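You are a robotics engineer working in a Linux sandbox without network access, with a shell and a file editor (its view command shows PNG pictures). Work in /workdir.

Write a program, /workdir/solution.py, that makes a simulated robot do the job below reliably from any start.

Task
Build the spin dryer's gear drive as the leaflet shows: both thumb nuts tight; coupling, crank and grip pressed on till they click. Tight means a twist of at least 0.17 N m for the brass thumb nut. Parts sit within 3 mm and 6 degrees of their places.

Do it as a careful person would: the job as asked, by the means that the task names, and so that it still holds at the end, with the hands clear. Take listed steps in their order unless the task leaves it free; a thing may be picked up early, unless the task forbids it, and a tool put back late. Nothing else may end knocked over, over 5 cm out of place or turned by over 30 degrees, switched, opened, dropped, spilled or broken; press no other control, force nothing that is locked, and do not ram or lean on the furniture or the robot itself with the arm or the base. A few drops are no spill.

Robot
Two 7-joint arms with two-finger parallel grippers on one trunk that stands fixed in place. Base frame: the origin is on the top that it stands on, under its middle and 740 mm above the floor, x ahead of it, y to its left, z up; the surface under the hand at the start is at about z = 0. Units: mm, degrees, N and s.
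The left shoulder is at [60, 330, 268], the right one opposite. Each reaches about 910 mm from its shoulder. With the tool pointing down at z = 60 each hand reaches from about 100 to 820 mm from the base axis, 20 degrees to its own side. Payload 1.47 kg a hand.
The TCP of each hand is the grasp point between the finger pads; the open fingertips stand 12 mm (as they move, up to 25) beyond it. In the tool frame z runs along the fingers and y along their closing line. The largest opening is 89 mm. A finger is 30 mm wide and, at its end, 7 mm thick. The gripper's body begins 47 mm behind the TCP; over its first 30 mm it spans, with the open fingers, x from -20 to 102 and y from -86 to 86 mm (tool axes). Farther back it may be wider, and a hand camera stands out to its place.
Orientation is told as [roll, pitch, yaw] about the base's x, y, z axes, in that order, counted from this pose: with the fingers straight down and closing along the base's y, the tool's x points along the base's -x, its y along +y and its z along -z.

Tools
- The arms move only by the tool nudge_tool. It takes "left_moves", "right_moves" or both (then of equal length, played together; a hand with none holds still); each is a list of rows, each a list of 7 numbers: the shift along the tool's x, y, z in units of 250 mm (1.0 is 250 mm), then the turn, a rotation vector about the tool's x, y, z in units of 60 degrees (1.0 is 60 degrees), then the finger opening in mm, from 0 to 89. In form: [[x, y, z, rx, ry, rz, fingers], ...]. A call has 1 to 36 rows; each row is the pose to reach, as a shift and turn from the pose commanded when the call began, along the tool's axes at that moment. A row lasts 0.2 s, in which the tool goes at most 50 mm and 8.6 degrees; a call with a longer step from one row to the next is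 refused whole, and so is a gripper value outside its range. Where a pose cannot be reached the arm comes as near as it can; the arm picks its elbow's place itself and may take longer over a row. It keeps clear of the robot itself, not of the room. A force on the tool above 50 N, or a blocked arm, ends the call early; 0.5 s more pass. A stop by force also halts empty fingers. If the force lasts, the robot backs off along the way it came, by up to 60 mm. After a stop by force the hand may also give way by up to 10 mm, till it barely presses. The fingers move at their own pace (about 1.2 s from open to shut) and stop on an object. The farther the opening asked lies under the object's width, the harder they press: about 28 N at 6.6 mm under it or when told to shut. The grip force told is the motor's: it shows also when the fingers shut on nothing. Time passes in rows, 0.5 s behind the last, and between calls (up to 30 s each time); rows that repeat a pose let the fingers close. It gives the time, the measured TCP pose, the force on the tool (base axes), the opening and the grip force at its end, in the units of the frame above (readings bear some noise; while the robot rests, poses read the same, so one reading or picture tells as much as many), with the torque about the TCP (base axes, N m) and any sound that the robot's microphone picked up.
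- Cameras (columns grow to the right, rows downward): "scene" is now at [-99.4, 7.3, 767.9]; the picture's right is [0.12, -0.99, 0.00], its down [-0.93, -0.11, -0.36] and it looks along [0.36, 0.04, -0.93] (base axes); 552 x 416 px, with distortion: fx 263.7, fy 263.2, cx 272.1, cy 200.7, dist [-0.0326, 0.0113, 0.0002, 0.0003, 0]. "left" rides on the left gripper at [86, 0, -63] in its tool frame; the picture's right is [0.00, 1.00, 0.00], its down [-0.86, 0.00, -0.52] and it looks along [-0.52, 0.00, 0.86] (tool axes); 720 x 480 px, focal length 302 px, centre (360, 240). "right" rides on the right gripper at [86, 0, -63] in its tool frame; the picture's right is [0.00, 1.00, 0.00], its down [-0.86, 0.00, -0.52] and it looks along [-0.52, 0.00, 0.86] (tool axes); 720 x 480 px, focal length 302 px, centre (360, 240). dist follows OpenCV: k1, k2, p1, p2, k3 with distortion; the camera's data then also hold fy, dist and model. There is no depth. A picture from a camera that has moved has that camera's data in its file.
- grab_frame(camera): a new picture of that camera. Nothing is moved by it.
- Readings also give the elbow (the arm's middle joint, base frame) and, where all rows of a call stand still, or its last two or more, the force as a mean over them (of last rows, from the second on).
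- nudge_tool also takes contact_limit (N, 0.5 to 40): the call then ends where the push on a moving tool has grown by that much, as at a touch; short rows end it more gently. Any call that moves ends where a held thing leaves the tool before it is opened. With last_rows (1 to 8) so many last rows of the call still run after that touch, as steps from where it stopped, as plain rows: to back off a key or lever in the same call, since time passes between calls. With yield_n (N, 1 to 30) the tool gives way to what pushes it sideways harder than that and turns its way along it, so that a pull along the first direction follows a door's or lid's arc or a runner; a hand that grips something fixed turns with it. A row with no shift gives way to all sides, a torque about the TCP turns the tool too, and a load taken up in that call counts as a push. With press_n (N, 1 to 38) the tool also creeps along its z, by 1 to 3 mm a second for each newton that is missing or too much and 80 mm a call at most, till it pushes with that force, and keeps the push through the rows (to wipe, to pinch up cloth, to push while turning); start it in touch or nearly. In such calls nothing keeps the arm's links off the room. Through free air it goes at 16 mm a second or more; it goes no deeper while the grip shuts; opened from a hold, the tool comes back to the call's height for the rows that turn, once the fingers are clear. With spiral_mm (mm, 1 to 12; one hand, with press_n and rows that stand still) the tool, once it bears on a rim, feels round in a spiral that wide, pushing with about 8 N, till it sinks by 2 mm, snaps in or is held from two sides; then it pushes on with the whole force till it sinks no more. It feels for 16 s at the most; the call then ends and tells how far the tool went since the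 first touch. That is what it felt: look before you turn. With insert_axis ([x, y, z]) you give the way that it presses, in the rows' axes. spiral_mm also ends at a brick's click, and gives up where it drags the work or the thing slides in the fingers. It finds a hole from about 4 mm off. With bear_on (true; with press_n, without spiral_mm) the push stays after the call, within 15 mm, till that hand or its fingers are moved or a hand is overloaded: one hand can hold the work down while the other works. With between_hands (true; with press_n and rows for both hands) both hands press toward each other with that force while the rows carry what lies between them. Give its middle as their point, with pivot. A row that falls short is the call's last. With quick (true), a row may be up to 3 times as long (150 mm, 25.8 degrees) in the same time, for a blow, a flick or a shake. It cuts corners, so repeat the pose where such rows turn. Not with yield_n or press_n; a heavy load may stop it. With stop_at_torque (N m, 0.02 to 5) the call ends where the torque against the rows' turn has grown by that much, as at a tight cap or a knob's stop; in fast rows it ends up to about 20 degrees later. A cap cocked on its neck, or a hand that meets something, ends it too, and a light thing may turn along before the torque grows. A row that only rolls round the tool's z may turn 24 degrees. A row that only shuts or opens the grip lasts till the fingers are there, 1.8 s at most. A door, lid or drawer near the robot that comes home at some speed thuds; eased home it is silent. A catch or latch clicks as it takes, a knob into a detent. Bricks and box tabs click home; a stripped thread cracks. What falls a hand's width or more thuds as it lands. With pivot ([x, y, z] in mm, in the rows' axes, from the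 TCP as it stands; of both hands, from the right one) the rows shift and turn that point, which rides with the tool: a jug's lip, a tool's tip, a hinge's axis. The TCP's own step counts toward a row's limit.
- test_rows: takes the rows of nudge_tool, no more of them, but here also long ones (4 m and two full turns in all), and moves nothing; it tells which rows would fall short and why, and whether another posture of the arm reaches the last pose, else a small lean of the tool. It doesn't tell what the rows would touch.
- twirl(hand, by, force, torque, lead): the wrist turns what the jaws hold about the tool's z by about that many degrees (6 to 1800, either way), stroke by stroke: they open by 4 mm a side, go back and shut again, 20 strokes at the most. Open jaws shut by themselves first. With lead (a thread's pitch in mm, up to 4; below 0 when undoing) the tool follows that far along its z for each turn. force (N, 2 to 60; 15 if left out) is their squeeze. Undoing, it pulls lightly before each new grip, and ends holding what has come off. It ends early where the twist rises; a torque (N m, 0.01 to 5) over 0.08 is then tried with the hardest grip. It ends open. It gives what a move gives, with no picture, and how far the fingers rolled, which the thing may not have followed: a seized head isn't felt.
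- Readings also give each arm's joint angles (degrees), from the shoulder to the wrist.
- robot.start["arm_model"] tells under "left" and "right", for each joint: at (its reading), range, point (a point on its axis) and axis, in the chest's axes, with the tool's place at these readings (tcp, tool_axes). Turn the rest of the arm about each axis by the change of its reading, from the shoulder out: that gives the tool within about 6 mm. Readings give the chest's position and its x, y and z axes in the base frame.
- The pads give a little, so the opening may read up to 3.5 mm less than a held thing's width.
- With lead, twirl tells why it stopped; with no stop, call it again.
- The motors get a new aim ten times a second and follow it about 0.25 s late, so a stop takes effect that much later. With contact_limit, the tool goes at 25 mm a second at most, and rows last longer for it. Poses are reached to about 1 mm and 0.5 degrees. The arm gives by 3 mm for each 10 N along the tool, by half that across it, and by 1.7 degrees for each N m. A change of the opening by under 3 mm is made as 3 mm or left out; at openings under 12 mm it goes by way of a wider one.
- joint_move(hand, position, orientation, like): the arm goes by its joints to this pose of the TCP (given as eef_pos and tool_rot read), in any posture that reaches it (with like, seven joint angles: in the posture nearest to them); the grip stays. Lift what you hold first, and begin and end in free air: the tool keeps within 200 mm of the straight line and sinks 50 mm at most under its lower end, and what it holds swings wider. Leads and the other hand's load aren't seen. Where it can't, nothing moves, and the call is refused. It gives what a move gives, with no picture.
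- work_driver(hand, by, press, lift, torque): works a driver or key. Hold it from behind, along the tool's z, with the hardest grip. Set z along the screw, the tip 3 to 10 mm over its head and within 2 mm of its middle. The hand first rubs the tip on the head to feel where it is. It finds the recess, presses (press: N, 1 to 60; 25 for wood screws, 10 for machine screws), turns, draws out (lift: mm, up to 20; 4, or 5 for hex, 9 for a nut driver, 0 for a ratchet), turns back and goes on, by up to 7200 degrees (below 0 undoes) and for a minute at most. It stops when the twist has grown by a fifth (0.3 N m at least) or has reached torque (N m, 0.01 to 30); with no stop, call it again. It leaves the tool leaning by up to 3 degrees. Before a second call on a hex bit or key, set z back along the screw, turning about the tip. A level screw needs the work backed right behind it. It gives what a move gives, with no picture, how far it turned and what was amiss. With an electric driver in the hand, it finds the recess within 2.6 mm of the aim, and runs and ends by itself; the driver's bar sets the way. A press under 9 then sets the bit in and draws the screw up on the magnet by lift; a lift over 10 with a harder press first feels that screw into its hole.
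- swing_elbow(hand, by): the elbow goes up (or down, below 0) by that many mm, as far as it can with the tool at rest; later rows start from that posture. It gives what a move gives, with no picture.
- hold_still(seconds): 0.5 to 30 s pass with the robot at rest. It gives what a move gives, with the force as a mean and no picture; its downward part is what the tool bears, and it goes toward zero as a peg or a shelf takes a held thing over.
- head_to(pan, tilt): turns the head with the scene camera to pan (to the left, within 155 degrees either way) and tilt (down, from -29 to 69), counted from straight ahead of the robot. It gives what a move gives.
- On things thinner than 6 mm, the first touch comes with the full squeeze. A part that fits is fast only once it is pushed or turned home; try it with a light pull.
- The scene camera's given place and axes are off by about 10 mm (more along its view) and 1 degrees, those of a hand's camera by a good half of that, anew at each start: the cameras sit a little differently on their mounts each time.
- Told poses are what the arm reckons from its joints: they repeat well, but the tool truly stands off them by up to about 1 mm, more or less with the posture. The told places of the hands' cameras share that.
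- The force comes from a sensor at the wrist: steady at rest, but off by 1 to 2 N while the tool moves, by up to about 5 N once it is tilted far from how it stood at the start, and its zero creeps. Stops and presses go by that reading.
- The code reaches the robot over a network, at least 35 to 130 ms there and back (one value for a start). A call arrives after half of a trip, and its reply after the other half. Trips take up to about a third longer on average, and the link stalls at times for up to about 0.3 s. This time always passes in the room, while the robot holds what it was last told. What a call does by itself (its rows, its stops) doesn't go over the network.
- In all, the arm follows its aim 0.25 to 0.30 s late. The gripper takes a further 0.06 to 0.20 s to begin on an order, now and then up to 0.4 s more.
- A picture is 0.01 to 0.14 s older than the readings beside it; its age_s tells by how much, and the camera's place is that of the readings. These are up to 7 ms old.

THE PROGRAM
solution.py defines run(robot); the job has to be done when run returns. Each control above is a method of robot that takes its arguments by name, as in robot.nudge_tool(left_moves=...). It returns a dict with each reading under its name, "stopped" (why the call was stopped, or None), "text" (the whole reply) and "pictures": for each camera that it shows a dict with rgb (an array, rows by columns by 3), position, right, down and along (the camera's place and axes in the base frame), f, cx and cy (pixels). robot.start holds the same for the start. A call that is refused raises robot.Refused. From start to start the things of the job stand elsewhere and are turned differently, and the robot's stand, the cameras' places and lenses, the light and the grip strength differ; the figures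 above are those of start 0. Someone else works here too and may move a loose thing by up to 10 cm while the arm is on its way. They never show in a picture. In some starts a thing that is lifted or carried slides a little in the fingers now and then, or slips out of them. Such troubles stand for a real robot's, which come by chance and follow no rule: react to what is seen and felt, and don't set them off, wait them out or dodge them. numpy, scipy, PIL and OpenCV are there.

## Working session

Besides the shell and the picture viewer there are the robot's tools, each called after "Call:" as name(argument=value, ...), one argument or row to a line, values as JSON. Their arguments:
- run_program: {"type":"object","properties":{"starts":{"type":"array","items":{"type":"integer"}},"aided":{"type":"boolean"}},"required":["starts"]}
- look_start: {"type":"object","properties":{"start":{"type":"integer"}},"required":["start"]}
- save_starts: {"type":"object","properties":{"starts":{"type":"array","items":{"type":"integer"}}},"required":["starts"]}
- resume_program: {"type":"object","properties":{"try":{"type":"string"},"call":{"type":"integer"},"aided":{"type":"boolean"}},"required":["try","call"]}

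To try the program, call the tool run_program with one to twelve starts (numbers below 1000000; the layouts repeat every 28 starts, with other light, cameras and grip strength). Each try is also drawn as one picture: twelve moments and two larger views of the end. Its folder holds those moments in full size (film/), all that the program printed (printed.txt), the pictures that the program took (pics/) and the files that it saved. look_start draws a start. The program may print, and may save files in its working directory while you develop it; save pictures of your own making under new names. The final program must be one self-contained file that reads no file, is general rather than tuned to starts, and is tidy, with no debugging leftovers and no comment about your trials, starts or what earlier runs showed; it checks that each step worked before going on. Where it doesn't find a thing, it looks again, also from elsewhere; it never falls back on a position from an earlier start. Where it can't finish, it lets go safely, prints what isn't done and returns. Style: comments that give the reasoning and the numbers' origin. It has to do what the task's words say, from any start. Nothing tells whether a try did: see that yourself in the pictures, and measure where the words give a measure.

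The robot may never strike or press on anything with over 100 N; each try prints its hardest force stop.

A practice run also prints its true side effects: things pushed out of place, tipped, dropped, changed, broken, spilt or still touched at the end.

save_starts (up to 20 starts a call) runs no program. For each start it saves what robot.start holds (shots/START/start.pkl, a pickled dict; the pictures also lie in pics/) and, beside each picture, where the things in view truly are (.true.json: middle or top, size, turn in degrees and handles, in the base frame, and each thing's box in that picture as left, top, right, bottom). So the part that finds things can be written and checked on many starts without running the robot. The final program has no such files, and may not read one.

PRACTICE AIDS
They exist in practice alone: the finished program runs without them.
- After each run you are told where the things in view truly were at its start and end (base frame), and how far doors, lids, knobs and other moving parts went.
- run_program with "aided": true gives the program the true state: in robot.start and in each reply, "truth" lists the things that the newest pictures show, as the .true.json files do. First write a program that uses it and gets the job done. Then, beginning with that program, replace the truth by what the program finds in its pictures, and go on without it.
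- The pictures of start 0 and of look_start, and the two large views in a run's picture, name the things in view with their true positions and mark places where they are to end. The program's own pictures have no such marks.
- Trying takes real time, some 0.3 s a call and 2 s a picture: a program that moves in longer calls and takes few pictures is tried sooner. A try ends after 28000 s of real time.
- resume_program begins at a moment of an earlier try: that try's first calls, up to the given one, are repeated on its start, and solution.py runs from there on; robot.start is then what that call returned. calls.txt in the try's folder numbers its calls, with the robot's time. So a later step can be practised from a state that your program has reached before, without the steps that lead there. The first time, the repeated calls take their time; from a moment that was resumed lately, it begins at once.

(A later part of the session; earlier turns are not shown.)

```bash
cd /workdir && cat src/g_search.py src/h_handling.py
```

```text
# ---------------------------------------------------------------------------------------------
# Looking round
# ---------------------------------------------------------------------------------------------

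class Lookout(Bench):
    SURE = 0.27  # the least score of a sighting that counts

    def __init__(self, robot):
        super().__init__(robot)
        balls = [arm_balls(side, arm.joints, self.hand(arm)) for side, arm in self.arms.items()]
        self.first_balls = np.vstack([b[0][0] for b in balls]), np.concatenate([b[1] for b in balls])
        self.mirages = []  # (key, place) of sightings that a close look did not bear out

    def robot_mask(self, view, arm=None):
        """The pixels that the robot takes up in a picture of that arm's camera, or the scene's."""
        mask = np.uint8(view.cover(view.hiding + STAND))
        for one in self.arms.values():
            middles, radii = arm_balls(one.side, one.joints, self.hand(one))
            depths = (middles[0] - view.eye) @ view.pose[:3, 2]
            for pixel, r, depth in list(zip(view.project(middles[0]), radii, depths))[:WRIST.start if one is arm else None]:
                if depth > 1.2 * r and np.abs(pixel).max() < 3000:
                    cv2.circle(mask, tuple(map(int, pixel)), int(1.1 * r * view.f[0] / depth), 1, -1)
        return mask > 0

    def study(self, arm, picture=None):
        """A hand camera's picture, with the top and the tints worked out."""
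        view = arm.look(picture)
        view.blind = self.robot_mask(view, arm)
        self.room.find_top(view, view.blind)
        view.tints = tints(view)
        return view

    def scan_scene(self, picture=None):
        picture = picture or self.robot.grab_frame(camera="scene")["pictures"]["scene"]
        view = View(picture, told_pose(picture))
        self.room.find_top(view, self.robot_mask(view))
        self.room.learn(view)
        self.chart()

    def chart(self):
        self.room.chart(self.things() + STAND, self.first_balls)

    def spot(self, view, parts, near=None):
        """(score, key, pose) of what a picture shows of these parts, apart from the other things."""
        others = self.things(but=parts)
        if any(p.key == "bridge" for p in parts):
            others = [thing for thing in others if thing[0] is not REST]

        def where(point):
            return (self.room.inside(self.room.edges, point) > 10 and norm(point - view.eye) < 680
                    and (near is None or norm((point - near)[:2]) < 130))

        return [(score, key, T) for key, odds in {p.key: 0.9 if p.fallen else 0.75 for p in parts}.items()
                for score, T in sightings(view, key, view.blind, where, odds)
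                if score > self.SURE and not overlaps(KINDS[key].body, T, others)]

    def assign(self, seen, parts):
        """Give each of these parts the best sighting that no better one explains."""
        taken, left = [], list(parts)
        for score, key, T in sorted(seen, key=lambda one: -one[0]):
            body = KINDS[key].body
            if overlaps(body, T, taken):
                continue
            taken.append((body, T))
            alike = [p for p in left if p.key == key]
            if alike:
                part = min(alike, key=lambda p: 0 if p.last_place is None else norm(p.last_place - T[:3, 3]))
                part.pose = T
                left.remove(part)
                if key == "bridge" and T[2, 3] > 10:
                    self.rest = [(REST, shift(z=-T[2, 3]) @ T)]
        return left

    def viewpoints(self):
        """Cells on the top, and tool poses high over them with how well each would show each cell."""
        cells = self.room.cells[::8, ::8].reshape(-1, 3)
        cells, points = cells[self.room.inside(self.room.edges, cells) > -100] + [0, 0, 10], []
        for side, arm in self.arms.items():
            poses = [shift(*SHOULDER[side][:2]) @ turn(z=a) @ shift(reach, 0, z) @ turn(z=yaw) @ TOOL_DOWN
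                     for a in range(-180, 180, 20) for reach in (280, 400, 520, 640) for z in (240, 330)
                     for yaw in range(0, 360, 60)]
            poses = [T for T in poses if self.room.inside(self.room.edges, T[:3, 3]) > 30]
            for T, q, reached in zip(poses, *postures(side, poses)):
                if reached:
                    x, y, depth = carry(inv(T @ arm.camera), cells).T
                    # The picture spans 1.19 by 0.79 to each side; the fingers fill its lower middle.
                    shown = (abs(x) < 1.05 * depth) & (y > -0.68 * depth) & (y < np.where(abs(x) > 0.75 * depth, 0.6, 0.08) * depth)
                    points.append((arm, T, q, shown * np.clip((640 - norm([x, y, depth], axis=0)) / 200, 0, 1)))
        return cells, points

    def search(self, views=()):
        """Look from one place after another till all missing parts are found."""
        held = [arm.load[0] for arm in self.arms.values() if arm.load]
        missing = [p for p in [self.base] + self.parts if p.pose is None and p not in held]
        cells, points = self.viewpoints()
        unseen, seen = np.ones(len(cells)), []
        for _ in range(16):
            for part in missing:
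                part.pose = None
            for view in views:
                seen += [(score * (0.5 if any(key == k and norm(T[:3, 3] - at) < 15 for k, at in self.mirages) else 1), key, T)
                         for score, key, T in self.spot(view, missing)]
                self.room.learn(view)
            left = self.assign([one for one in seen if one[0] > self.SURE], missing)
            self.chart()
            if not left:
                return
            # A moved or fallen part is near its last place; at first the parts lie round the middle.
            likely = sum(1 / (1 + (norm(cells - self.room.middle, axis=1) / 450) ** 4) if p.last_place is None
                         else 1 / (1 + (norm((cells - p.last_place)[:, :2], axis=1) / 130) ** 3) for p in left)
            likely *= unseen * (self.room.inside(self.room.edges, cells) > 0)
            arm, shown = self.go_to_look(points, cells, likely)
            unseen *= 1 - 0.9 * shown
            views = [self.study(arm)]
        raise Trouble("not found: " + ", ".join(p.kind.name for p in left))

    def scout(self):
        """Look at what is still unseen round the parts and the shoulders, for the arms need room there."""
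        cells, points = self.viewpoints()
        places = [T[:2, 3] for _, T in self.things()] + [at[:2] for at in SHOULDER.values()]
        unseen = np.interp(np.min([norm(cells[:, :2] - at, axis=1) for at in places], axis=0), [200, 400], [1, 0])
        for _ in range(4):
            likely = unseen * (self.room.distance(cells + [0, 0, 220]) < 0)
            if max(point[3] @ likely for point in points) < 8:
                return
            arm, shown = self.go_to_look(points, cells, likely)
            unseen *= 1 - 0.9 * shown
            self.room.learn(self.study(arm))
            self.chart()

    def go_to_look(self, points, cells, likely):
        """Take a free hand to the viewpoint that shows the most of the likely cells."""
        choices = []
        for arm, T, q, shown in sorted(points, key=lambda point: -point[3] @ likely):
            if not arm.load and self.air(arm.side, q, self.hand(arm)).min() > 20:
                eye = (T @ arm.camera)[:3, 3]
                shown = shown * ~np.any([body.hides(eye, cells, 15) for body, _ in STAND], axis=0)
                choices.append((shown @ likely / (1 + np.abs(q - arm.joints)[:6].max() / 300), arm, T, shown))
                if len(choices) == 80:
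                    break
        for _, arm, T, shown in sorted(choices, key=lambda choice: -choice[0]):
            try:
                self.travel(arm, T)
                return arm, shown
            except Trouble:
                continue
        raise Trouble("no hand can get anywhere to look")

    def survey(self):
        self.scan_scene(self.robot.start["pictures"]["scene"])
        views = [self.study(arm, self.robot.start["pictures"][side]) for side, arm in self.arms.items()]
        for view in views:
            self.room.learn(view)
        self.chart()
        for arm in self.arms.values():
            arm.set_fingers(50)  # narrower fingers hide less, and need less room
        self.search(views)
        self.scan_scene()
        self.scout()
        self.look_at_base()

    def look_at_base(self):
        """Measure the base from close by; only its pins tell its two ends apart."""
        poses = [shift(*self.base.pose[:2, 3], 150) @ turn(z=yaw) @ shift(x=20) @ TOOL_DOWN
                 for yaw in heading(self.base.pose[:, 0]) + np.array([60, 90, 120, 240, 270, 300])]
        choices = [(worth, side, T) for side, arm in self.arms.items()
                   for worth, T in zip(self.rate(side, poses, arm.opening), poses)]
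        for _, side, T in sorted(choices, key=lambda choice: -choice[0])[:6]:
            try:
                self.travel(self.arms[side], T)
            except Trouble:
                continue
            view, others = self.arms[side].look(), self.things([self.base])
            U = view.fit(BASE, self.base.pose, [5, 5, 0, 0, 0, 3], others=others, reach=15)
            ends = [view.fit(BASE, U @ turn(z=a), [1, 1, 0, 0, 0, 1], others=others) for a in (0, 180)]
            pins = [view.match(PINS, U, others) for U in ends]
            if max(pins) > min(pins) + 0.1:
                self.base.pose = ends[np.argmax(pins)]
                return
        raise Trouble("the base can't be made out")


def overlaps(body, T, things):
    """Whether a body stands where one of these things is."""
    middles = carry(T, [v.mean(0) for v in body.lumps])
    return any(other.distance(carry(inv(U), middles)).min() < 3
               or body.distance(carry(inv(T) @ U, [v.mean(0) for v in other.lumps])).min() < 3 for other, U in things)

# ---------------------------------------------------------------------------------------------
# Taking parts up and setting them down
# ---------------------------------------------------------------------------------------------

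def rest_for(kind, lay, G):
    """How a part that lay so, and is held at G, can be set down: upright, or else on its side."""
    back = -G[:3, 2]
    if back[2] > 0.3:  # the hand would lean by less than 72 degrees
        return np.eye(4)
    if tilt(lay) < 170:
        return shift(*-lay[:2, 3]) @ lay
    return shift(z=kind.hold[0] / 2) @ turn(y=-90) @ turn(z=-heading(back))


def grasps(part, lay):
    """For a part that lies so: its width, the tool poses in its frame that take it, and their drawbacks."""
    (width, low, top), at, holds, drawbacks = part.kind.hold, 0.0, [], []
    if tilt(lay) < 10:
        ways = itertools.product(range(0, 360, 15 if part.kind.round else 180), (0, -25, 25, -45, 45))
    else:
        if part.key == "crank":
            (width, low, top), at = CRANK_PIN, CRANK_ARM
        # The fingers close level and across the part's axis, which for a lying part is along its x.
        sides = range(0, 360, 30) if tilt(lay) > 170 else (90, 270)
        ways = [(side, heading((lay @ turn(z=side))[2, [2, 0]]) + lean)
                for side in sides for lean in range(-70, 71, 7)]
    tip, bulk = fingertip(width), hand_balls(width + 16)
    bulk = bulk[bulk[:, 3] > 15]
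    slides = box(np.arange(-20, 21), [0], np.arange(-10, 30, 0.5) - tip)
    corners = slides[:, None] + box((-12, 12), [0], (tip - 4, tip - 50))  # rounded by 4 mm
    axis = np.linspace([at, 0, low], [at, 0, top], 40)
    for side, lean in ways:
        F = shift(at, 0, (low + top) / 2) @ turn(z=side) @ turn(y=lean) @ TOOL_DOWN
        rest = rest_for(part.kind, lay, F)
        stays_lying = tilt(lay) > 10 and abs(tilt(rest) - tilt(lay)) < 10
        # Slide the fingers in their plane till the pads cover the most of the hold's length.
        free = np.all([carry(T @ F, corners)[..., 2].min(1) >= least for T, least in ((lay, 5.5), (rest, 5.5))], axis=0)
        if rest[2, 2] > 0.5 or part.kind.pitch or at:  # keep off the gear or the crank's arm
            free &= carry(F, corners)[..., 2].min(1) > low + 3.99
        x, _, z = np.moveaxis(carry(inv(F), axis) - slides[:, None], -1, 0)
        cover = ((abs(x) < 12) & (z < tip - 2) & (z > tip - 45)).mean(1) * free
        k = np.argmax(cover - 0.005 * abs(slides[:, 0]))
        off_top = all((carry(T @ F @ shift(*slides[k]), bulk[:, :3])[:, 2] > bulk[:, 3] + 3).all() for T in (lay, rest))
        # Beside the white gear, the spacer has to be held by the pads' edge.
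        for aside in (0, -7, 7) if part.key == "spacer" and lean == 0 else (0,):
            if cover[k] > 0.2 and off_top:
                holds.append(F @ shift(*slides[k]) @ shift(aside))
                drawbacks.append(6 * (1 - cover[k]) + min(abs(wrap(lean)), 60) / 30 + 16 * stays_lying)
    return width, np.reshape(holds, (-1, 4, 4)), np.array(drawbacks)


def endwise_grasps(part, lay):
    """The same with the fingers closing along a lying part's axis; they serve to lay it down elsewhere."""
    x, low, top = CRANK_WEB if part.key == "crank" else (0, 0, part.body.points[:, 2].max())
    F = shift(*carry(lay, [x, 0, (low + top) / 2])) @ turn(z=heading(lay[:, 2]) + 90)
    holds = []
    for side, lean in itertools.product((0, 180), (0, -25, 25)):
        T = F @ turn(z=side) @ turn(y=lean) @ TOOL_DOWN
        lowest = carry(T, box((-12, 12), [0], [fingertip(top - low) - 4]))[:, 2].min()
        holds.append(inv(lay) @ T @ shift(z=(lowest - 5.5) / np.cos(np.radians(lean))))
    return top - low, np.array(holds), np.array([18, 20, 20] * 2)


def true_spin(view, kind, T, others):
    """Turn a toothed part about its axis till its teeth fit the picture, and then its mark."""
    fits = [view.fit(kind.body, T @ turn(z=a), [1, 1, 0, 0, 0, 4], others=others, reach=3)
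            for a in np.arange(0, kind.pitch - 1, min(kind.pitch / 3, 12))]
    T = max(fits, key=lambda U: view.match(kind.body, U, others))
    if kind.mark:
        mark, count = kind.mark
        T = max((T @ turn(z=k * kind.pitch) for k in range(count)), key=lambda U: view.match(mark, U, others))
    return T


class Handler(Lookout):
    THERE = 0.33  # the least share of its edges by which a part is known again from close by

    def come_over(self, arm, goal):
        self.travel(arm, goal, self.RISE)
        arm.clear_z = arm.pose[2, 3]

    def leave(self, arm):
        """Rise from the work; an empty hand lets go of whatever it is shut on."""
        if arm.clear_z is not None:
            if not arm.load and arm.asked == 0:
                arm.set_fingers(arm.opening + 8)
            arm.line(above(arm.pose, max(arm.clear_z - arm.pose[2, 3], 0)), mm=15)
            arm.clear_z = None
        self.feel_load(arm)

    def feel_load(self, arm):
        if arm.load and arm.opening < 3:
            part, arm.load = arm.load[0], None
            part.lose(arm.pose[:3, 3])
            part.fallen = True
            raise Trouble(f"the {part.kind.name} slipped out of the fingers")

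    def find_again(self, view, part, reach):
        """Measure a part anew from close by; if it isn't there, it is lost."""
        others, middle = self.things([part]), shift(*carry(part.pose, part.body.middle))
        # From afar, the two ends of a lying drum are easily mixed up.
        ends = (0, 180) if part.kind.round and abs(tilt(part.pose) - 90) < 1 else (0,)
        T = max((view.fit(part.body, middle @ turn(z=a) @ inv(middle) @ part.pose, [3, 3, 0, 0, 0, 4], middle, others,
                          reach=reach) for a in ends), key=lambda U: view.match(part.body, U, others))
        if part.kind.pitch and tilt(T) < 10:
            T = true_spin(view, part.kind, T, others)
        if view.match(part.body, T, others) < self.THERE:
            self.mirages.append((part.key, part.pose[:3, 3]))
            part.lose(part.pose[:3, 3])
            raise Trouble(f"the {part.kind.name} is not where it was")
        part.pose = T

    def reach_for(self, arm, part, goal, opening, reaches=(10, 6)):
        """Bring the hand to goal by a part, corrected by a look from above and one from there."""
        arm.set_fingers(opening)
        self.come_over(arm, goal)
        for reach in reaches:
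            before = part.pose
            self.find_again(arm.look(), part, reach)
            spins_freely = part.kind.round and abs(before[2, 2]) > 0.98
            change = (framed(before, part.pose) if spins_freely else part.pose) @ inv(before)
            if norm(turn_of(change)) > 12:
                raise Trouble(f"the {part.kind.name} is turned otherwise than it seemed")
            goal = change @ goal
            arm.go(goal, mm=5, contact_limit=8)

    def take(self, arm, part, G, width):
        self.reach_for(arm, part, part.pose @ G, width + 16)
        arm.set_fingers(0)
        if not -3.5 < arm.opening - width < 2:  # the pads give a little
            raise Trouble(f"the fingers missed the {part.kind.name}")
        # Shutting has pushed the part to the middle between the pads.
        T = arm.pose @ shift(y=-(inv(arm.pose) @ part.pose @ shift(*G[:2, 3]))[1, 3]) @ inv(arm.pose) @ part.pose
        view = arm.look()
        T = view.fit(part.body, T, [1, 1, 0, 0, 0, 2], shift(*arm.pose[:3, 3]), self.things([part]), reach=4)
        arm.load, part.lay = (part, inv(view.tool) @ T), T
        part.lose(T[:3, 3])
        self.leave(arm)

    def regard_load(self, arm, view):
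        """Measure how the part sits in the fingers, for it may have slid."""
        part, held = arm.load
        T = view.tool @ held
        T = view.fit(part.body, T, [0.5, 0.2, 0.5, 0, 0.5, 1], framed(view.tool, T), reach=4)
        if tilt(inv(view.tool @ held) @ T) < 2:
            T = framed(view.tool @ held, T)
        arm.load = part, inv(view.tool) @ T
        return T

    def spots(self, part, sides):
        """Poses on the top, free all round and in easy reach of these arms."""
        cells = self.room.cells[::6, ::6].reshape(-1, 3) + [0, 0, 8]
        low = np.min([body.distance(carry(inv(T), cells)) for body, T in self.things([part])], axis=0)
        tall = np.min([self.room.distance(cells), 2 * self.room.inside(self.room.edges, cells)]
                      + [body.distance(cells) for body, _ in STAND], axis=0)
        worth = (np.minimum(low - part.body.radius, 60) + np.minimum(tall, 150) / 2
                 - norm(cells - self.base.pose[:3, 3], axis=1) / 50)
        for side in sides:
            worth -= np.maximum(abs(norm((cells - SHOULDER[side])[:, :2], axis=1) - 470) - 150, 0)
        poses = []
        for _ in range(3):
            best = cells[np.argmax(worth)]
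            worth[norm(cells - best, axis=1) < 70] = -np.inf
            poses += [shift(*best[:2]) @ turn(z=a) @ shift(*-part.body.middle[:2]) for a in range(0, 360, 36)]
        return np.array(poses)

    def set_down(self, arm, fit_side):
        """Set the load down where it can be taken better: if it is upright, by the arm of fit_side."""
        part, held = arm.load
        rest = rest_for(part.kind, part.lay, inv(held))
        places = self.spots(part, {arm.side, fit_side}) @ rest
        width, holds, _ = grasps(part, rest)
        holds = holds[holds[:, 2, 2] < holds[:, 2, 2].min() + (0.01 if tilt(rest) < 10 else 0.2)]  # the most upright
        holds = holds[::max(1, len(holds) // 4)]
        onward = self.rate(fit_side, [T @ G for T in places for G in holds], width + 16).reshape(len(places), -1).max(1)
        worth = self.rate(arm.side, places @ inv(held), arm.opening + 16)
        if worth.max() <= 0:
            raise Trouble(f"there is no place for the {part.kind.name}")
        place = places[np.argmax(np.where(worth > 0, np.minimum(worth, onward.clip(0)) + worth / 10, -1))]
        self.come_over(arm, place @ inv(held))
        arm.go(shift(z=20) @ place @ inv(held), mm=5, contact_limit=6)
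        self.regard_load(arm, arm.look())
        goal = place @ inv(arm.load[1])
        arm.go(shift(z=6) @ goal, mm=4, degrees=4, contact_limit=6)
        arm.line(shift(z=-4) @ goal, mm=1.5, contact_limit=3)
        self.feel_load(arm)
        if arm.pose[2, 3] - goal[2, 3] > 4:
            raise Trouble(f"something is under the {part.kind.name}")
        part.pose, arm.load = place, None
        arm.set_fingers(arm.opening + 16)
        self.leave(arm)
```

```bash
cd /workdir && cat src/i_fitting.py dev/x_common.py dev/x3.py dev/replay.py dev/dv.py dev/truth.py
```

```text
# ---------------------------------------------------------------------------------------------
# Building the drive
# ---------------------------------------------------------------------------------------------

# For each part, from the stack of measured heights: x and z of its seat on the base (the grip's on
# the crank), how far above that its pin ends, and how far above it a light push may leave it.
SEATS = {
    "pinion": (PIN_X["pinion"], 12, 24, 2.5),
    "white": (PIN_X["white"], 12, 32.5, 2.5),
    "spacer": (PIN_X["yellow"], PLATE_TOP, 30, 2.5),
    "yellow": (PIN_X["yellow"], 23, 17, 2.5),
    "bridge": (0, PILLAR_TOP, 40.5, 2.5),
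    "nut": (STUD_X, 52, 11, 8),  # its thread takes 6 mm above the bridge
    "coupling": (PIN_X["pinion"], 59, 9, 8.5),
    "crank": (PIN_X["yellow"], 75, 10, 6),
    "grip": (CRANK_ARM, 12.5, 25, 15),
}
PRESSED = {"coupling": 16, "crank": 12.2, "grip": 37.6}  # and the height on which to press them
MESHES = {"white": ("pinion", 0), "yellow": ("white", 0.5)}  # its 12-toothed mate, its own phase


class Fitter(Handler):
    def part(self, key):
        return next(p for p in self.parts if p.key == key)

    def spin(self, T):
        return heading((inv(self.base.pose) @ T)[:, 0])

    def seat(self, part):
        x, z = SEATS[part.key][:2]
        host = self.part("crank") if part.key == "grip" else self.base
        return host.pose @ shift(-x if part is self.part("nut") else x, 0, z)

    def spins(self, part):
        """The turns on its seat with which a part goes on."""
        if part.key in MESHES:
            # The mate stands towards +x: where it shows a tooth, this gear has to show a gap.
            mate, phase = MESHES[part.key]
            mate_teeth = (self.spin(self.part(mate).pose) - 180) / 30
            return (np.arange(round(360 / part.kind.pitch)) + 0.5 - mate_teeth - phase) * part.kind.pitch
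        if part.key == "crank":
            return [180 + wrap(self.spin(self.part("yellow").pose), 60)]
        return range(0, 360, 15) if part.kind.round else [0]

    def rate_mounting(self, side, part, holds, width, most=36):
        """The worth of mounting a part, for each of these tool poses in its frame and each spin."""
        spins = self.spins(part)
        spins = spins[::max(1, len(spins) // most)]
        goals = [self.seat(part) @ turn(z=a) @ G for G in holds for a in spins]
        return self.rate(side, goals, width + 8, [part]).reshape(len(holds), -1)

    def fit_arm(self, part):
        """The side whose arm can mount a part best, and the worth that is good enough for that."""
        width, holds, _ = grasps(part, shift(z=100))
        holds = [G for G in holds if G[2, 2] < -0.99 and abs(G[1, 0]) < 0.01]
        best = {side: self.rate_mounting(side, part, holds, width, 12).max() for side in self.arms}
        side = max(best, key=best.get)
        if best[side] <= 0:
            raise Trouble(f"no hand can get to the {part.kind.name}'s place")
        return side, min(8, 0.7 * best[side])

    def pick(self, part, fit_side, enough):
        """Take a part so that it can be mounted as it is held, or else so that it can be set down better."""
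        families = [grasps(part, part.pose)]
        if abs(tilt(part.pose) - 90) < 5:
            families.append(endwise_grasps(part, part.pose))
        choices = []
        for side, (width, holds, drawbacks) in itertools.product(self.arms, families):
            if not len(holds):
                continue
            worth = self.rate(side, part.pose @ holds, width + 16, [part])
            far = norm(self.base.pose[:3, 3] - SHOULDER[side]) / 100  # the far arm has to push the other one aside
            plumb = np.nonzero((worth >= enough) & (holds[:, 2, 2] < -0.99))[0]
            mounting = self.rate_mounting(side, part, holds[plumb], width, 6).max(1) if len(plumb) else []
            choices += [(100 + min(worth[k], m, 14) + (worth[k] + m) / 20 - far, side, holds[k], width)
                        for k, m in zip(plumb, mounting) if m >= enough]
            if any(choice[0] > 50 for choice in choices):
                continue
            places = self.spots(part, {side, fit_side})
            for k in [k for k in np.argsort(drawbacks - worth)[:12] if worth[k] > 0]:
                goals = places @ rest_for(part.kind, part.pose, holds[k]) @ holds[k]
                setting = self.rate(side, goals, width + 16, [part]).max()
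                if setting > 0:
                    choices.append((min(worth[k], setting, 18) - drawbacks[k] - far / 2, side, holds[k], width))
        if not choices:
            raise Trouble(f"no hand can get at the {part.kind.name}")
        _, side, G, width = max(choices, key=lambda choice: choice[0])
        self.take(self.arms[side], part, G, width)

    def regard_base(self, view, hiding=()):
        """Measure the base, and with it what is on it, as this arm in this posture sees it."""
        placed = [p for p in self.parts if p.placed]
        T = view.fit(BASE, self.base.pose, [2, 2, 0.3, 0, 0, 0.5], others=hiding,
                     riders=[(p.body, p.pose) for p in placed], reach=10)
        for p in placed + [self.base]:
            p.pose = T @ inv(self.base.pose) @ p.pose

    def mount(self, arm, spin):
        part, (_, _, entry, slack) = arm.load[0], SEATS[arm.load[0].key]

        def goal():
            return self.seat(part) @ turn(z=spin) @ inv(arm.load[1])

        self.come_over(arm, goal())
        arm.go(shift(z=entry + 12) @ goal(), mm=5, contact_limit=6)
        view = arm.look()
        hiding = [(part.body, self.regard_load(arm, view))]
        self.regard_base(view, hiding)
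        if part.key == "grip":
            crank = self.part("crank")
            crank.pose = view.fit(crank.body, crank.pose, [0.7, 0.7, 0, 0, 0, 3], others=hiding)
        arm.go(shift(z=entry + 3) @ goal(), mm=2, degrees=4, contact_limit=6)
        arm.clicked = False
        self.insert(arm, goal()[2, 3], slack)
        if part.key == "crank":  # the leaflet has it point over the nut; the gears turn with it
            self.twist(arm, np.linspace(0, wrap(180 - self.spin(arm.pose @ arm.load[1])), 12).clip(-45, 45), repeat=2)
        # Above about 20 N a part slides in the fingers.
        for force in (14, 19) if part.key in PRESSED else ():
            if not arm.clicked:
                arm.play([arm.pose] * 8, press_n=force)
        self.feel_load(arm)
        part.pose = framed(turn(z=heading((arm.pose @ arm.load[1])[:, 0])), self.seat(part))
        part.placed, arm.load = True, None
        arm.set_fingers(arm.opening + 8)
        self.leave(arm)
        self.inspect(arm, part)

    def twist(self, arm, angles, repeat=0, **options):
        """Turn the load about its own axis."""
        held = arm.load[1]
        arm.play([arm.pose @ held @ turn(z=a) @ inv(held) for a in [*angles] + [angles[-1]] * repeat], **options)

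    def insert(self, arm, seat_z, slack):
        """Lower the load onto its pin, feeling for the pin and for the gaps between teeth."""
        part = arm.load[0]
        swing = {"white": 7, "yellow": 6, "bridge": 1, "crank": 14}.get(part.key, 4)  # over half a tooth
        for way in ("lower", "spiral", "twist") * 2:
            if way == "lower":
                arm.line(shift(z=seat_z - 3 - arm.pose[2, 3]) @ arm.pose, mm=2, contact_limit=4)
            elif way == "spiral":
                arm.play([arm.pose] * 3, press_n=8, spiral_mm=2)
            else:
                self.twist(arm, swing * np.sin(np.linspace(0, 2 * np.pi, 25)), press_n=5)
            self.feel_load(arm)
            # The arm gives by 0.3 mm for each newton, which its readings don't show.
            if arm.pose[2, 3] - seat_z < slack or arm.clicked:
                return
        raise Trouble(f"the {part.kind.name} won't go on")

    def inspect(self, arm, part):
        """See from above that a part is on its pin, and how far above its seat."""
        view = arm.look()
        part.placed = False
        self.regard_base(view, [(part.body, part.pose)])
        others, seat = self.things([part]), self.seat(part)
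        fits = [view.fit(part.body, framed(part.pose, seat @ shift(z=up)), [0.4, 0.4, 3, 0, 0, 3], others=others, reach=4)
                for up in (0, 3, 6, 9)]
        T = max(fits, key=lambda U: view.match(part.body, U, others))
        if view.match(part.body, T, others) < self.THERE:
            part.lose(T[:3, 3])
            part.fallen = True
            raise Trouble(f"the {part.kind.name} is not on its pin")
        part.pose, height = T, T[2, 3] - seat[2, 3]
        if height > SEATS[part.key][3]:
            raise Trouble(f"the {part.kind.name} sits too high")
        part.placed = True
        part.done = arm.clicked if part.key in PRESSED else part.key != "nut"
        return height

    def best_hand(self, part, goals, opening):
        worth = {side: self.rate(side, goals, opening, [part]) for side in self.arms}
        # A hand that is over the part already may as well stay as it is.
        _, side, k = max((w - min(norm(self.arms[side].pose - above(goals[k], self.RISE)), 30) / 10, side, k)
                         for side in worth for k, w in enumerate(worth[side]))
        if worth[side][k] <= 0:
            raise Trouble(f"no hand can get to the {part.kind.name}")
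        return self.arms[side], goals[k]

    def press(self, part):
        """Press a part home with the shut fingertips, which lie across one of the coupling's dogs."""
        goals = [part.pose @ turn(z=a) @ shift(z=PRESSED[part.key] + 4 + fingertip(0)) @ TOOL_DOWN
                 for a in range(30, 360, 60)]
        arm, goal = self.best_hand(part, goals, 0)
        self.reach_for(arm, part, goal, 0, reaches=[10])
        arm.clicked = False
        arm.line(shift(z=-10) @ arm.pose, mm=1.5, contact_limit=4)
        for force in (25, 32, 38):
            if not arm.clicked:
                arm.play([arm.pose] * 8, press_n=force)
        self.leave(arm)
        self.inspect(arm, part)
        if not part.done:
            raise Trouble(f"the {part.kind.name} has not clicked")

    def free_rolls(self, arm, nut, opening):
        """The ends of the longest stroke, of up to 168 degrees, that wrist and room allow."""
        rolls = np.arange(-168, 169, 12)
        Q = arm.joints + np.outer(SENSE[arm.side] * rolls, np.eye(7)[6])
        free = (abs(Q[:, 6]) < 165) & (self.air(arm.side, Q, hand_balls(opening), [nut], close=True).min(1) > 4)
        first = rolls[~free & (rolls < 0)].max(initial=-180) + 12
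        last = rolls[~free & (rolls > 0)].min(initial=180) - 12
        stroke = min(last - first, 168)
        if stroke < 36:
            raise Trouble("there is no room to turn the nut")
        first = np.clip(-stroke // 2, first, last - stroke)
        self.make_room(arm, Q[(rolls >= first) & (rolls <= first + stroke)])
        return first, first + stroke

    def screw(self, nut):
        """Run a nut down stroke by stroke, then tighten it slowly against the wrist's reading."""
        width, low, _ = nut.kind.hold
        goals = [nut.pose @ turn(z=a) @ shift(z=low + fingertip(width)) @ TOOL_DOWN for a in range(0, 360, 15)]
        arm, goal = self.best_hand(nut, goals, width + 9)
        self.reach_for(arm, nut, goal, width + 9)
        roll, (first, last) = 0, self.free_rolls(arm, nut, width + 9)
        to_go, push = nut.pose[2, 3] - self.seat(nut)[2, 3], 0.6  # mm; the push makes about 2 N

        def grip_anew(back, rise):
            shares = np.linspace(0, 1, int(np.ceil(abs(back) / 24)) + 1).tolist() + [1] * 3
            arm.play([arm.pose @ shift(z=-s * rise) @ turn(z=s * back) for s in shares], [width + 9] * (len(shares) - 1) + [0])
            if arm.stopped or abs(arm.opening - width) > 3:
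                raise Trouble(f"the fingers lost the nut: {arm.stopped}")

        def stroke(angle, step, down, torque):
            start, shares = arm.pose, np.linspace(0, 1, int(np.ceil(angle / step)) + 1)[1:].tolist() + [1]
            arm.play([start @ shift(z=s * down) @ turn(z=s * angle) for s in shares], stop_at_torque=torque)
            return (heading((inv(start) @ arm.pose)[:, 0]) + 6) % 360 - 6

        for k in range(int(360 * (to_go + 3) / (last - first)) + 1):  # the thread's pitch is 1 mm
            grip_anew(first - roll, push if k else 0)
            roll = first + stroke(last - first, 24, (last - first) / 360 + push, 0.15)
            if arm.stopped:
                break
        for _ in range(4):
            grip_anew(first - roll, 0)
            slack = arm.torque[2]
            roll = first + stroke(min(last - first, 66), 2, 0, 0.26)
            if arm.torque[2] - slack > 0.21:
                break
        else:
            raise Trouble("the nut does not get tight")
        self.leave(arm)
        nut.done = self.inspect(arm, nut) < 2
        if not nut.done:
            raise Trouble("the nut binds before it is down")

    def advance(self, part):
        """Do whatever comes next for this part."""
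        arm = next((arm for arm in self.arms.values() if arm.load), None)
        if part.placed:
            return self.screw(part) if part.key == "nut" else self.press(part)
        if part.pose is None and not arm:
            return self.search([self.study(one) for one in self.arms.values()
                                if part.last_place is not None and norm(one.pose[:3, 3] - part.last_place) < 300])
        fit_side, enough = self.fit_arm(part)
        if not arm:
            return self.pick(part, fit_side, enough)
        G = inv(arm.load[1])
        worth = self.rate_mounting(arm.side, part, [G], arm.opening)[0]
        if tilt(G) > 168 and worth.max() >= 0.8 * enough:
            self.mount(arm, self.spins(part)[np.argmax(worth)])
        else:
            self.set_down(arm, fit_side)

    def recover(self):
        for arm in self.arms.values():
            try:
                self.leave(arm)
            except Trouble as trouble:
                print(trouble)

    def build(self):
        self.survey()
        for part in self.parts:
            for _ in range(24):
                try:
                    self.advance(part)
                except (Trouble, self.robot.Refused) as trouble:
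                    print(trouble)
                    self.recover()
                if part.done:
                    break
            else:
                raise Trouble(f"gave up on the {part.kind.name}")

# ---- development only
import pickle,time,os
np.set_printoptions(precision=2,suppress=True,linewidth=170)
NAMES={'red pinion':'pinion','white double gear':'white','black spacer':'spacer','yellow crank gear':'yellow','silver bridge plate':'bridge','brass thumb nut':'nut','green coupling':'coupling','grey crank':'crank','black crank grip':'grip'}
LOG=open('log.txt','w')
def log(*a): print(*a,file=LOG,flush=True)
def _pack(r):
    r=dict(r); r['pictures']={k:{**p,'rgb':cv2.imencode('.png',p['rgb'],[cv2.IMWRITE_PNG_COMPRESSION,1])[1]} for k,p in (r.get('pictures') or {}).items()}; return r
def _unpack(r):
    if isinstance(r,str): return r
    r=dict(r); r['pictures']={k:{**p,'rgb':cv2.imdecode(p['rgb'],1)} for k,p in r['pictures'].items()}; return r
def tape(folder):
    out=[]
    with open(folder+'/tape.pkl','rb') as f:
        while True:
            try: out.append(pickle.load(f))
            except EOFError: return out
class Spy:
    """Logs and records calls; with /workdir/dev/resume.txt ('folder call') the first calls come from that try's tape."""
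    def __init__(s,r,old=None):
        s.r=r; s.Refused=r.Refused; s.n=0; s.old=old or []; s.out=open('tape.pkl','wb')
        if old is None and 'arm_model' not in r.start or old is None and r.start['time_s']>0:
            folder,n=open('/workdir/dev/resume.txt').read().split(); s.old=tape('/workdir/runs/'+folder)[:int(n)+1]
        s.start=_unpack(s.old[0][1]) if s.old else r.start
        s.truth=s.start.get('truth'); pickle.dump(('start',_pack(s.start)),s.out)
    def __getattr__(s,name):
        def call(**kw):
            s.n+=1; f1=lambda v:' '.join('%g'%x for x in np.round(np.ravel(v),1)+0.)
            short=' '.join(f'{k[0]}{len(v)}[{f1(np.array(v[-1])*[250,250,250,60,60,60,1])}]' if k.endswith('_moves') else f'{k}={f1(v) if isinstance(v,list) else v}' for k,v in kw.items() if k not in('like','position','orientation'))
            if s.n<len(s.old):
                if s.old[s.n][0]!=name: log('TAPE MISMATCH',s.n,name,s.old[s.n][0]); raise SystemExit('tape mismatch')
                r=_unpack(s.old[s.n][1])
            else:
                try: r=getattr(s.r,name)(**kw)
                except s.Refused as x: r=str(x)
            pickle.dump((name,r if isinstance(r,str) else _pack(r)),s.out); s.out.flush()
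            if isinstance(r,str): log('#%d'%s.n,name,short,kw.get('position'),kw.get('orientation'),'REFUSED',r); raise s.Refused(r)
            if r.get('truth'): s.truth=r['truth']
            h=kw.get('hand') or ('left' if 'left_moves' in kw else 'right')
            if 'time_s' in r:
                extra=[l for l in r['text'].split('\n') if not l.startswith(('time_s','left_','right_','chest','head pan','left joints allow','right joints allow')) and l!=r['stopped']]
                st=(r['stopped'] or '').replace('the force on the tool changed by as much as was asked','touch').split('; the commanded pose')[0].replace('stopped in ','')
                log('#%d'%s.n,name[:5],short,'| t%.0f'%r['time_s'],f1(r[h+'_eef_pos']),'/',f1(r[h+'_tool_rot']),'F',f1(r[h+'_force']),'Tz',r[h+'_wrist_torque'][2],'w',r[h+'_grip_width'],r[h+'_grip_force'],('q '+f1(np.round(r[h+'_joint angles']))) if name=='joint_move' else '','STOP '+st if st else '',' | '.join(extra)[:500])
            else: log('#%d'%s.n,name[:5],short,r['text'][:300] if name!='grab_frame' else '')
            return r
        return call

import traceback
exec(open('/workdir/dev/draw.py').read())
def show(T): return 'None' if T is None else f'{T[:3,3].round(1)} y{heading(T[:,0]):.1f} t{tilt(T):.1f}'
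N=[0]
def save(b,v,items,name,others=()):
    name=f'{b.robot.n:03d}_{name}'
    try: tile([draw(v,items,3,20,others=others),draw(v,items,3,20,others=others,dots=False)],name+'.png')
    except Exception as e: log('draw',e)
    pickle.dump(dict(rgb=v.rgb,pose=v.pose,tool=v.tool,items=[T for _,T in items],opening=[a.opening for a in b.arms.values()],all=[(p.key,p.pose,p.placed) for p in [b.base]+b.parts]),open(name+'.pkl','wb'))
def truth(b,part,T):
    if not b.robot.truth or T is None: return ''
    c=carry(T,part.body.points); c=(c.min(0)+c.max(0))/2
    ts=[t for t in b.robot.truth if NAMES.get(t['name'])==part.key]
    if not ts: return 'TRUTH unseen'
    t=min(ts,key=lambda t:norm(np.array(t['centre'])-c))
    return f"TRUTH d{(c-np.array(t['centre'])).round(1)} y{t['yaw']} t{t['tilt']} z{t['foot_top_z']}"
_look=Arm.look
def look(s,picture=None):
    s.view=_look(s,picture); return s.view
Arm.look=look
_print=print
def print(*a,**k):
    _print(*a,**k)
    if 'file' not in k: _print('!!',*a,file=LOG,flush=True)
class Dev(Fitter):
    def find_again(s,view,part,reach):
        T0=part.pose
        try: super().find_again(view,part,reach)
        finally:
            T=T0 if part.pose is None else part.pose; o=s.things([part])
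            log('  seen',part.key,show(part.pose),'d',(T-T0)[:2,3].round(1),'m%.2f'%view.match(part.body,T,o),truth(s,part,T)); save(s,view,[(part.body,T)],part.key+'_seen',o)
            if part.kind.mark and part.pose is not None: log('   mark',np.array([view.match(part.kind.mark[0],T@turn(z=k*part.kind.pitch),o) for k in range(part.kind.mark[1])]))
    def take(s,arm,part,G,width):
        log('TAKE',part.key,arm.side,G[:3,3].round(1),'lean %.0f'%(180-tilt(G)),'rate %.1f'%s.rate(arm.side,[part.pose@G],width+16,[part])[0],'cpu %.0f'%time.process_time())
        super().take(arm,part,G,width); h=arm.load[1]; T=arm.view.tool@h
        log('  held',h[:3,3].round(1),'m%.2f'%arm.view.match(part.body,T),truth(s,part,T)); save(s,arm.view,[(part.body,T)],part.key+'_shut')
    def regard_load(s,arm,view):
        part,h0=arm.load
        try: T=super().regard_load(arm,view)
        except Trouble: save(s,view,[(part.body,view.tool@h0)],part.key+'_loadbad'); log(truth(s,part,view.tool@h0)); raise
        log('  load',arm.load[1][:3,3].round(1),turn_of(arm.load[1]@inv(h0)).round(1),'m%.2f'%view.match(part.body,T),truth(s,part,T)); save(s,view,[(part.body,T)],part.key+'_load'); return T
    def regard_base(s,view,hiding=()):
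        super().regard_base(view,hiding); log('  base',show(s.base.pose),'m%.2f'%view.match(BASE,s.base.pose,[*hiding,*s.things([s.base])]))
    def mount(s,arm,spin):
        part=arm.load[0]; log('MOUNT',part.key,'spin %.0f'%spin,'rate %.1f'%s.rate(arm.side,[s.seat(part)@turn(z=spin)@inv(arm.load[1])],arm.opening+8)[0]); super().mount(arm,spin)
    def insert(s,arm,z,slack):
        p=arm.pose; log('  insert to z %.1f'%z); super().insert(arm,z,slack); log('  gap %.1f'%(arm.pose[2,3]-z),'side',(arm.pose-p)[:2,3].round(1))
    def set_down(s,arm,side): log('SETDOWN',arm.load[0].key,side); super().set_down(arm,side)
    def inspect(s,arm,part):
        T0=part.pose
        try: return super().inspect(arm,part)
        finally:
            T=T0 if part.pose is None else part.pose; o=s.things([part])
            log('  INSPECT',part.key,show(inv(s.seat(part))@T),'m%.2f'%arm.view.match(part.body,T,o),truth(s,part,T)); save(s,arm.view,[(part.body,T)],part.key+'_after',o)
    def screw(s,nut): log('SCREW'); super().screw(nut)
    def press(s,part): log('PRESS',part.key); super().press(part)
    def search(s,views=()):
        log('SEARCH'); super().search(views); log('  found',' '.join(p.key+str(p.pose[:2,3].round())+('' if tilt(p.pose)<5 else 't%.0f'%tilt(p.pose)) for p in [s.base]+s.parts if p.pose is not None and not p.placed))
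def run(robot):
    robot=Spy(robot); b=Dev(robot)
    try: b.build()
    except Exception: print(traceback.format_exc()[-900:])
    print('done:',sum(p.done for p in b.parts),'cpu %.0f'%time.process_time(),'trust',np.array([a.trust for a in b.arms.values()]))
# offline: rebuild the room from a try's pictures (first n calls) 
exec(open('/workdir/dev/dv.py').read())
os.chdir('/tmp'); exec(open('/workdir/dev/x_common.py').read()); os.chdir('/workdir')
def rebuild(folder,n=10**9):
    tp=tape('/workdir/runs/'+folder)[:n]
    class R:
        class Refused(Exception): pass
        start=_unpack(tp[0][1])
    b=Fitter(R); b.scan_scene(R.start['pictures']['scene'])
    for s,a in b.arms.items(): b.room.learn(b.study(a,R.start['pictures'][s]))
    for name,r in tp[1:]:
        r=_unpack(r)
        if isinstance(r,str): continue
        if name=='grab_frame':
            (c,p),=r['pictures'].items()
            if c=='scene': b.scan_scene(p)
            else: b.room.learn(b.study(b.arms[c],p))
        else:
            for a in b.arms.values(): a.read(r)
    b.chart(); return b
def roommap(b,out='dev/v.png'):
    H=np.max([z*(plan<0) for z,plan in b.room.slabs],axis=0)
    im=cv2.applyColorMap(np.uint8(H*0.9),cv2.COLORMAP_JET)[...,::-1].copy(); im[b.room.inside(b.room.walls,b.room.cells)<0]//=2
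    for body,T in b.things()+STAND:
        P=carry(T,body.points); P=P[P[:,2]<330]; im[b.room.index(P)]=255
    Image.fromarray(cv2.resize(im[::-1,::-1],None,fx=2,fy=2,interpolation=0)).save(out)
# offline helpers: loads the source modules into one namespace
import glob,pickle,time,sys,os,json
from PIL import Image
for _f in sorted(glob.glob('/workdir/src/[a-y]_*.py')): exec(compile(open(_f).read(),_f,'exec'))
exec(open('/workdir/dev/draw.py').read())
np.set_printoptions(precision=2,suppress=True,linewidth=170)
def toolpose(last,h):
    T=shift(*last[h+'_eef_pos']);T[:3,:3]=Rotation.from_euler('xyz',last[h+'_tool_rot'],degrees=True).as_matrix();return T@TOOL_DOWN
import json,glob
def truth(s):
    T=[]
    for c in('scene','left','right'):
        for t in json.load(open(f'/workdir/shots/{s}/pics/000_{c}.true.json'))['things']:
            if not any(u['name']==t['name'] and u['centre']==t['centre'] for u in T): T.append(t)
    return T
SH={'red pinion':'pin','white double gear':'whi','black spacer':'spa','yellow crank gear':'yel','silver bridge plate':'bri','brass thumb nut':'nut','green coupling':'cou','grey crank':'cra','black crank grip':'gri','gear drive leaflet':'LEAF'}
if __name__=='__main__':
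    for s in range(28):
        print(s,' '.join(f"{SH[t['name']]}({t['centre'][0]:.0f},{t['centre'][1]:.0f}"+(f",{t['yaw']:.0f})" if SH[t['name']] in('bri','cra','gri','LEAF') else ')') for t in sorted(truth(s),key=lambda t:list(SH).index(t['name']) if t['name'] in SH else 99) if t['name'] in SH))
```

```bash
cd /workdir && grep -n "STOP" runs/018_start6/log.txt | grep -v "touch" | cut -c1-330 | head -50; echo; head -c 1500 runs/018_start6/printed.txt
```

```text
286:#201 nudge r8[0 0 1.1 0 0 168 0] stop_at_torque=0.15 | t514 270.8 25.8 80.6 / -0.1 0.1 98.3 F -0.6 0.5 0.3 Tz -0.2 w 24.0 28.1  STOP row 8 (right hand): the torque grew by the amount asked 
288:#203 nudge r34[0 0 0 0 0 66 0] stop_at_torque=0.26 | t519 271 26 80.5 / 0.2 0 -119.5 F 0.2 0 0.1 Tz -0.17 w 23.6 28.0  STOP row 5 (right hand): the torque grew by the amount asked 
290:#205 nudge r34[0 0 0 0 0 66 0] stop_at_torque=0.26 | t524 271.1 26.1 80.4 / 0.1 0 -121.5 F 0 0 0.3 Tz -0.13 w 24.0 27.6  STOP row 6 (right hand): the torque grew by the amount asked 
292:#207 nudge r34[0 0 0 0 0 66 0] stop_at_torque=0.26 | t528 271.1 26.1 80.2 / 0.1 -0.1 -121 F 0 0 0.3 Tz -0.2 w 23.6 27.7  STOP row 6 (right hand): the torque grew by the amount asked 
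294:#209 nudge r34[0 0 0 0 0 66 0] stop_at_torque=0.26 | t533 270.9 26.1 79.6 / 0.1 -0.1 -122.7 F -0.2 0.1 0.2 Tz -0.2 w 24.0 27.9  STOP row 7 (right hand): the torque grew by the amount asked 
572:#467 joint hand=left | t1042 551.9 495 329.5 / 1.9 4.1 -179 F -9.5 -7.4 -4 Tz -0.67 w 20.0 0.0 q -20 5 0 95 3 77 -20 STOP stopped (left hand): the force on the tool passed its limit at 74 N (the readings are from after the stop) stops so far: 1, the hardest at 74 N
913:#797 joint hand=left | t1690 586.1 414.1 422.6 / -3.2 1.5 154.4 F 0 1.4 -1.9 Tz 0.02 w 20.0 0.0 q -10 12 2 70 -2 95 -34 STOP stopped (left hand): the force on the tool passed its limit at 77 N (the readings are from after the stop) stops so far: 2, the hardest at 77 N
1009:#891 joint hand=left | t1880 577.2 497.2 394.9 / 0.4 -0.1 141.8 F 1 0.9 -1 Tz 0.03 w 20.0 0.2 q -20 17 3 68 -1 96 -56 STOP stopped (left hand): the force on the tool passed its limit at 75 N (the readings are from after the stop) stops so far: 3, the hardest at 77 N
1067:#942 joint hand=left | t1971 578.2 499.2 419.5 / 4.1 1.8 -118.7 F 0.5 -0.9 -1.5 Tz 0.03 w 20.0 0.1 q -18 14 -1 69 2 93 42 STOP stopped (left hand): the force on the tool passed its limit at 76 N (the readings are from after the stop) stops so far: 4, the hardest at 77 N
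1309:#1178 joint hand=left | t2420 582.4 460.8 392.5 / -1.3 3.2 149.3 F 0.2 -1.9 -1.8 Tz 0.06 w 20.0 0.0 q -14 11 0 77 1 89 -45 STOP stopped (left hand): the force on the tool passed its limit at 103 N (the readings are from after the stop) stops so far: 5, the hardest at 103 N
1429:#1296 joint hand=left | t2645 562.3 683.7 412.7 / 1.9 -5.4 3.6 F -26.8 -7.9 -14.5 Tz 0.11 w 20.0 0.0 q -35 34 -1 40 2 100 148 STOP stopped (left hand): the force on the tool passed its limit at 94 N (the readings are from after the stop) stops so far: 6, the hardest at 103 N

the silver bridge plate won't go on
the silver bridge plate won't go on
the nut does not get tight
the brass thumb nut is not where it was
not found: brass thumb nut
the brass thumb nut is not where it was
not found: brass thumb nut
the brass thumb nut is not where it was
not found: brass thumb nut
not found: brass thumb nut
not found: brass thumb nut
the brass thumb nut is not where it was
not found: brass thumb nut
not found: brass thumb nut
the brass thumb nut is not where it was
not found: brass thumb nut
not found: brass thumb nut
not found: brass thumb nut
not found: brass thumb nut
not found: brass thumb nut
Traceback (most recent call last):
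  File "solution.py", line 1749, in run
    try: b.build()
         ~~~~~~~^^
  File "solution.py", line 1640, in build
    raise Trouble(f"gave up on the {part.kind.name}")
<run_path>.Trouble: gave up on the brass thumb nut

done: 5 cpu 279 trust [0.95 0.94]
```

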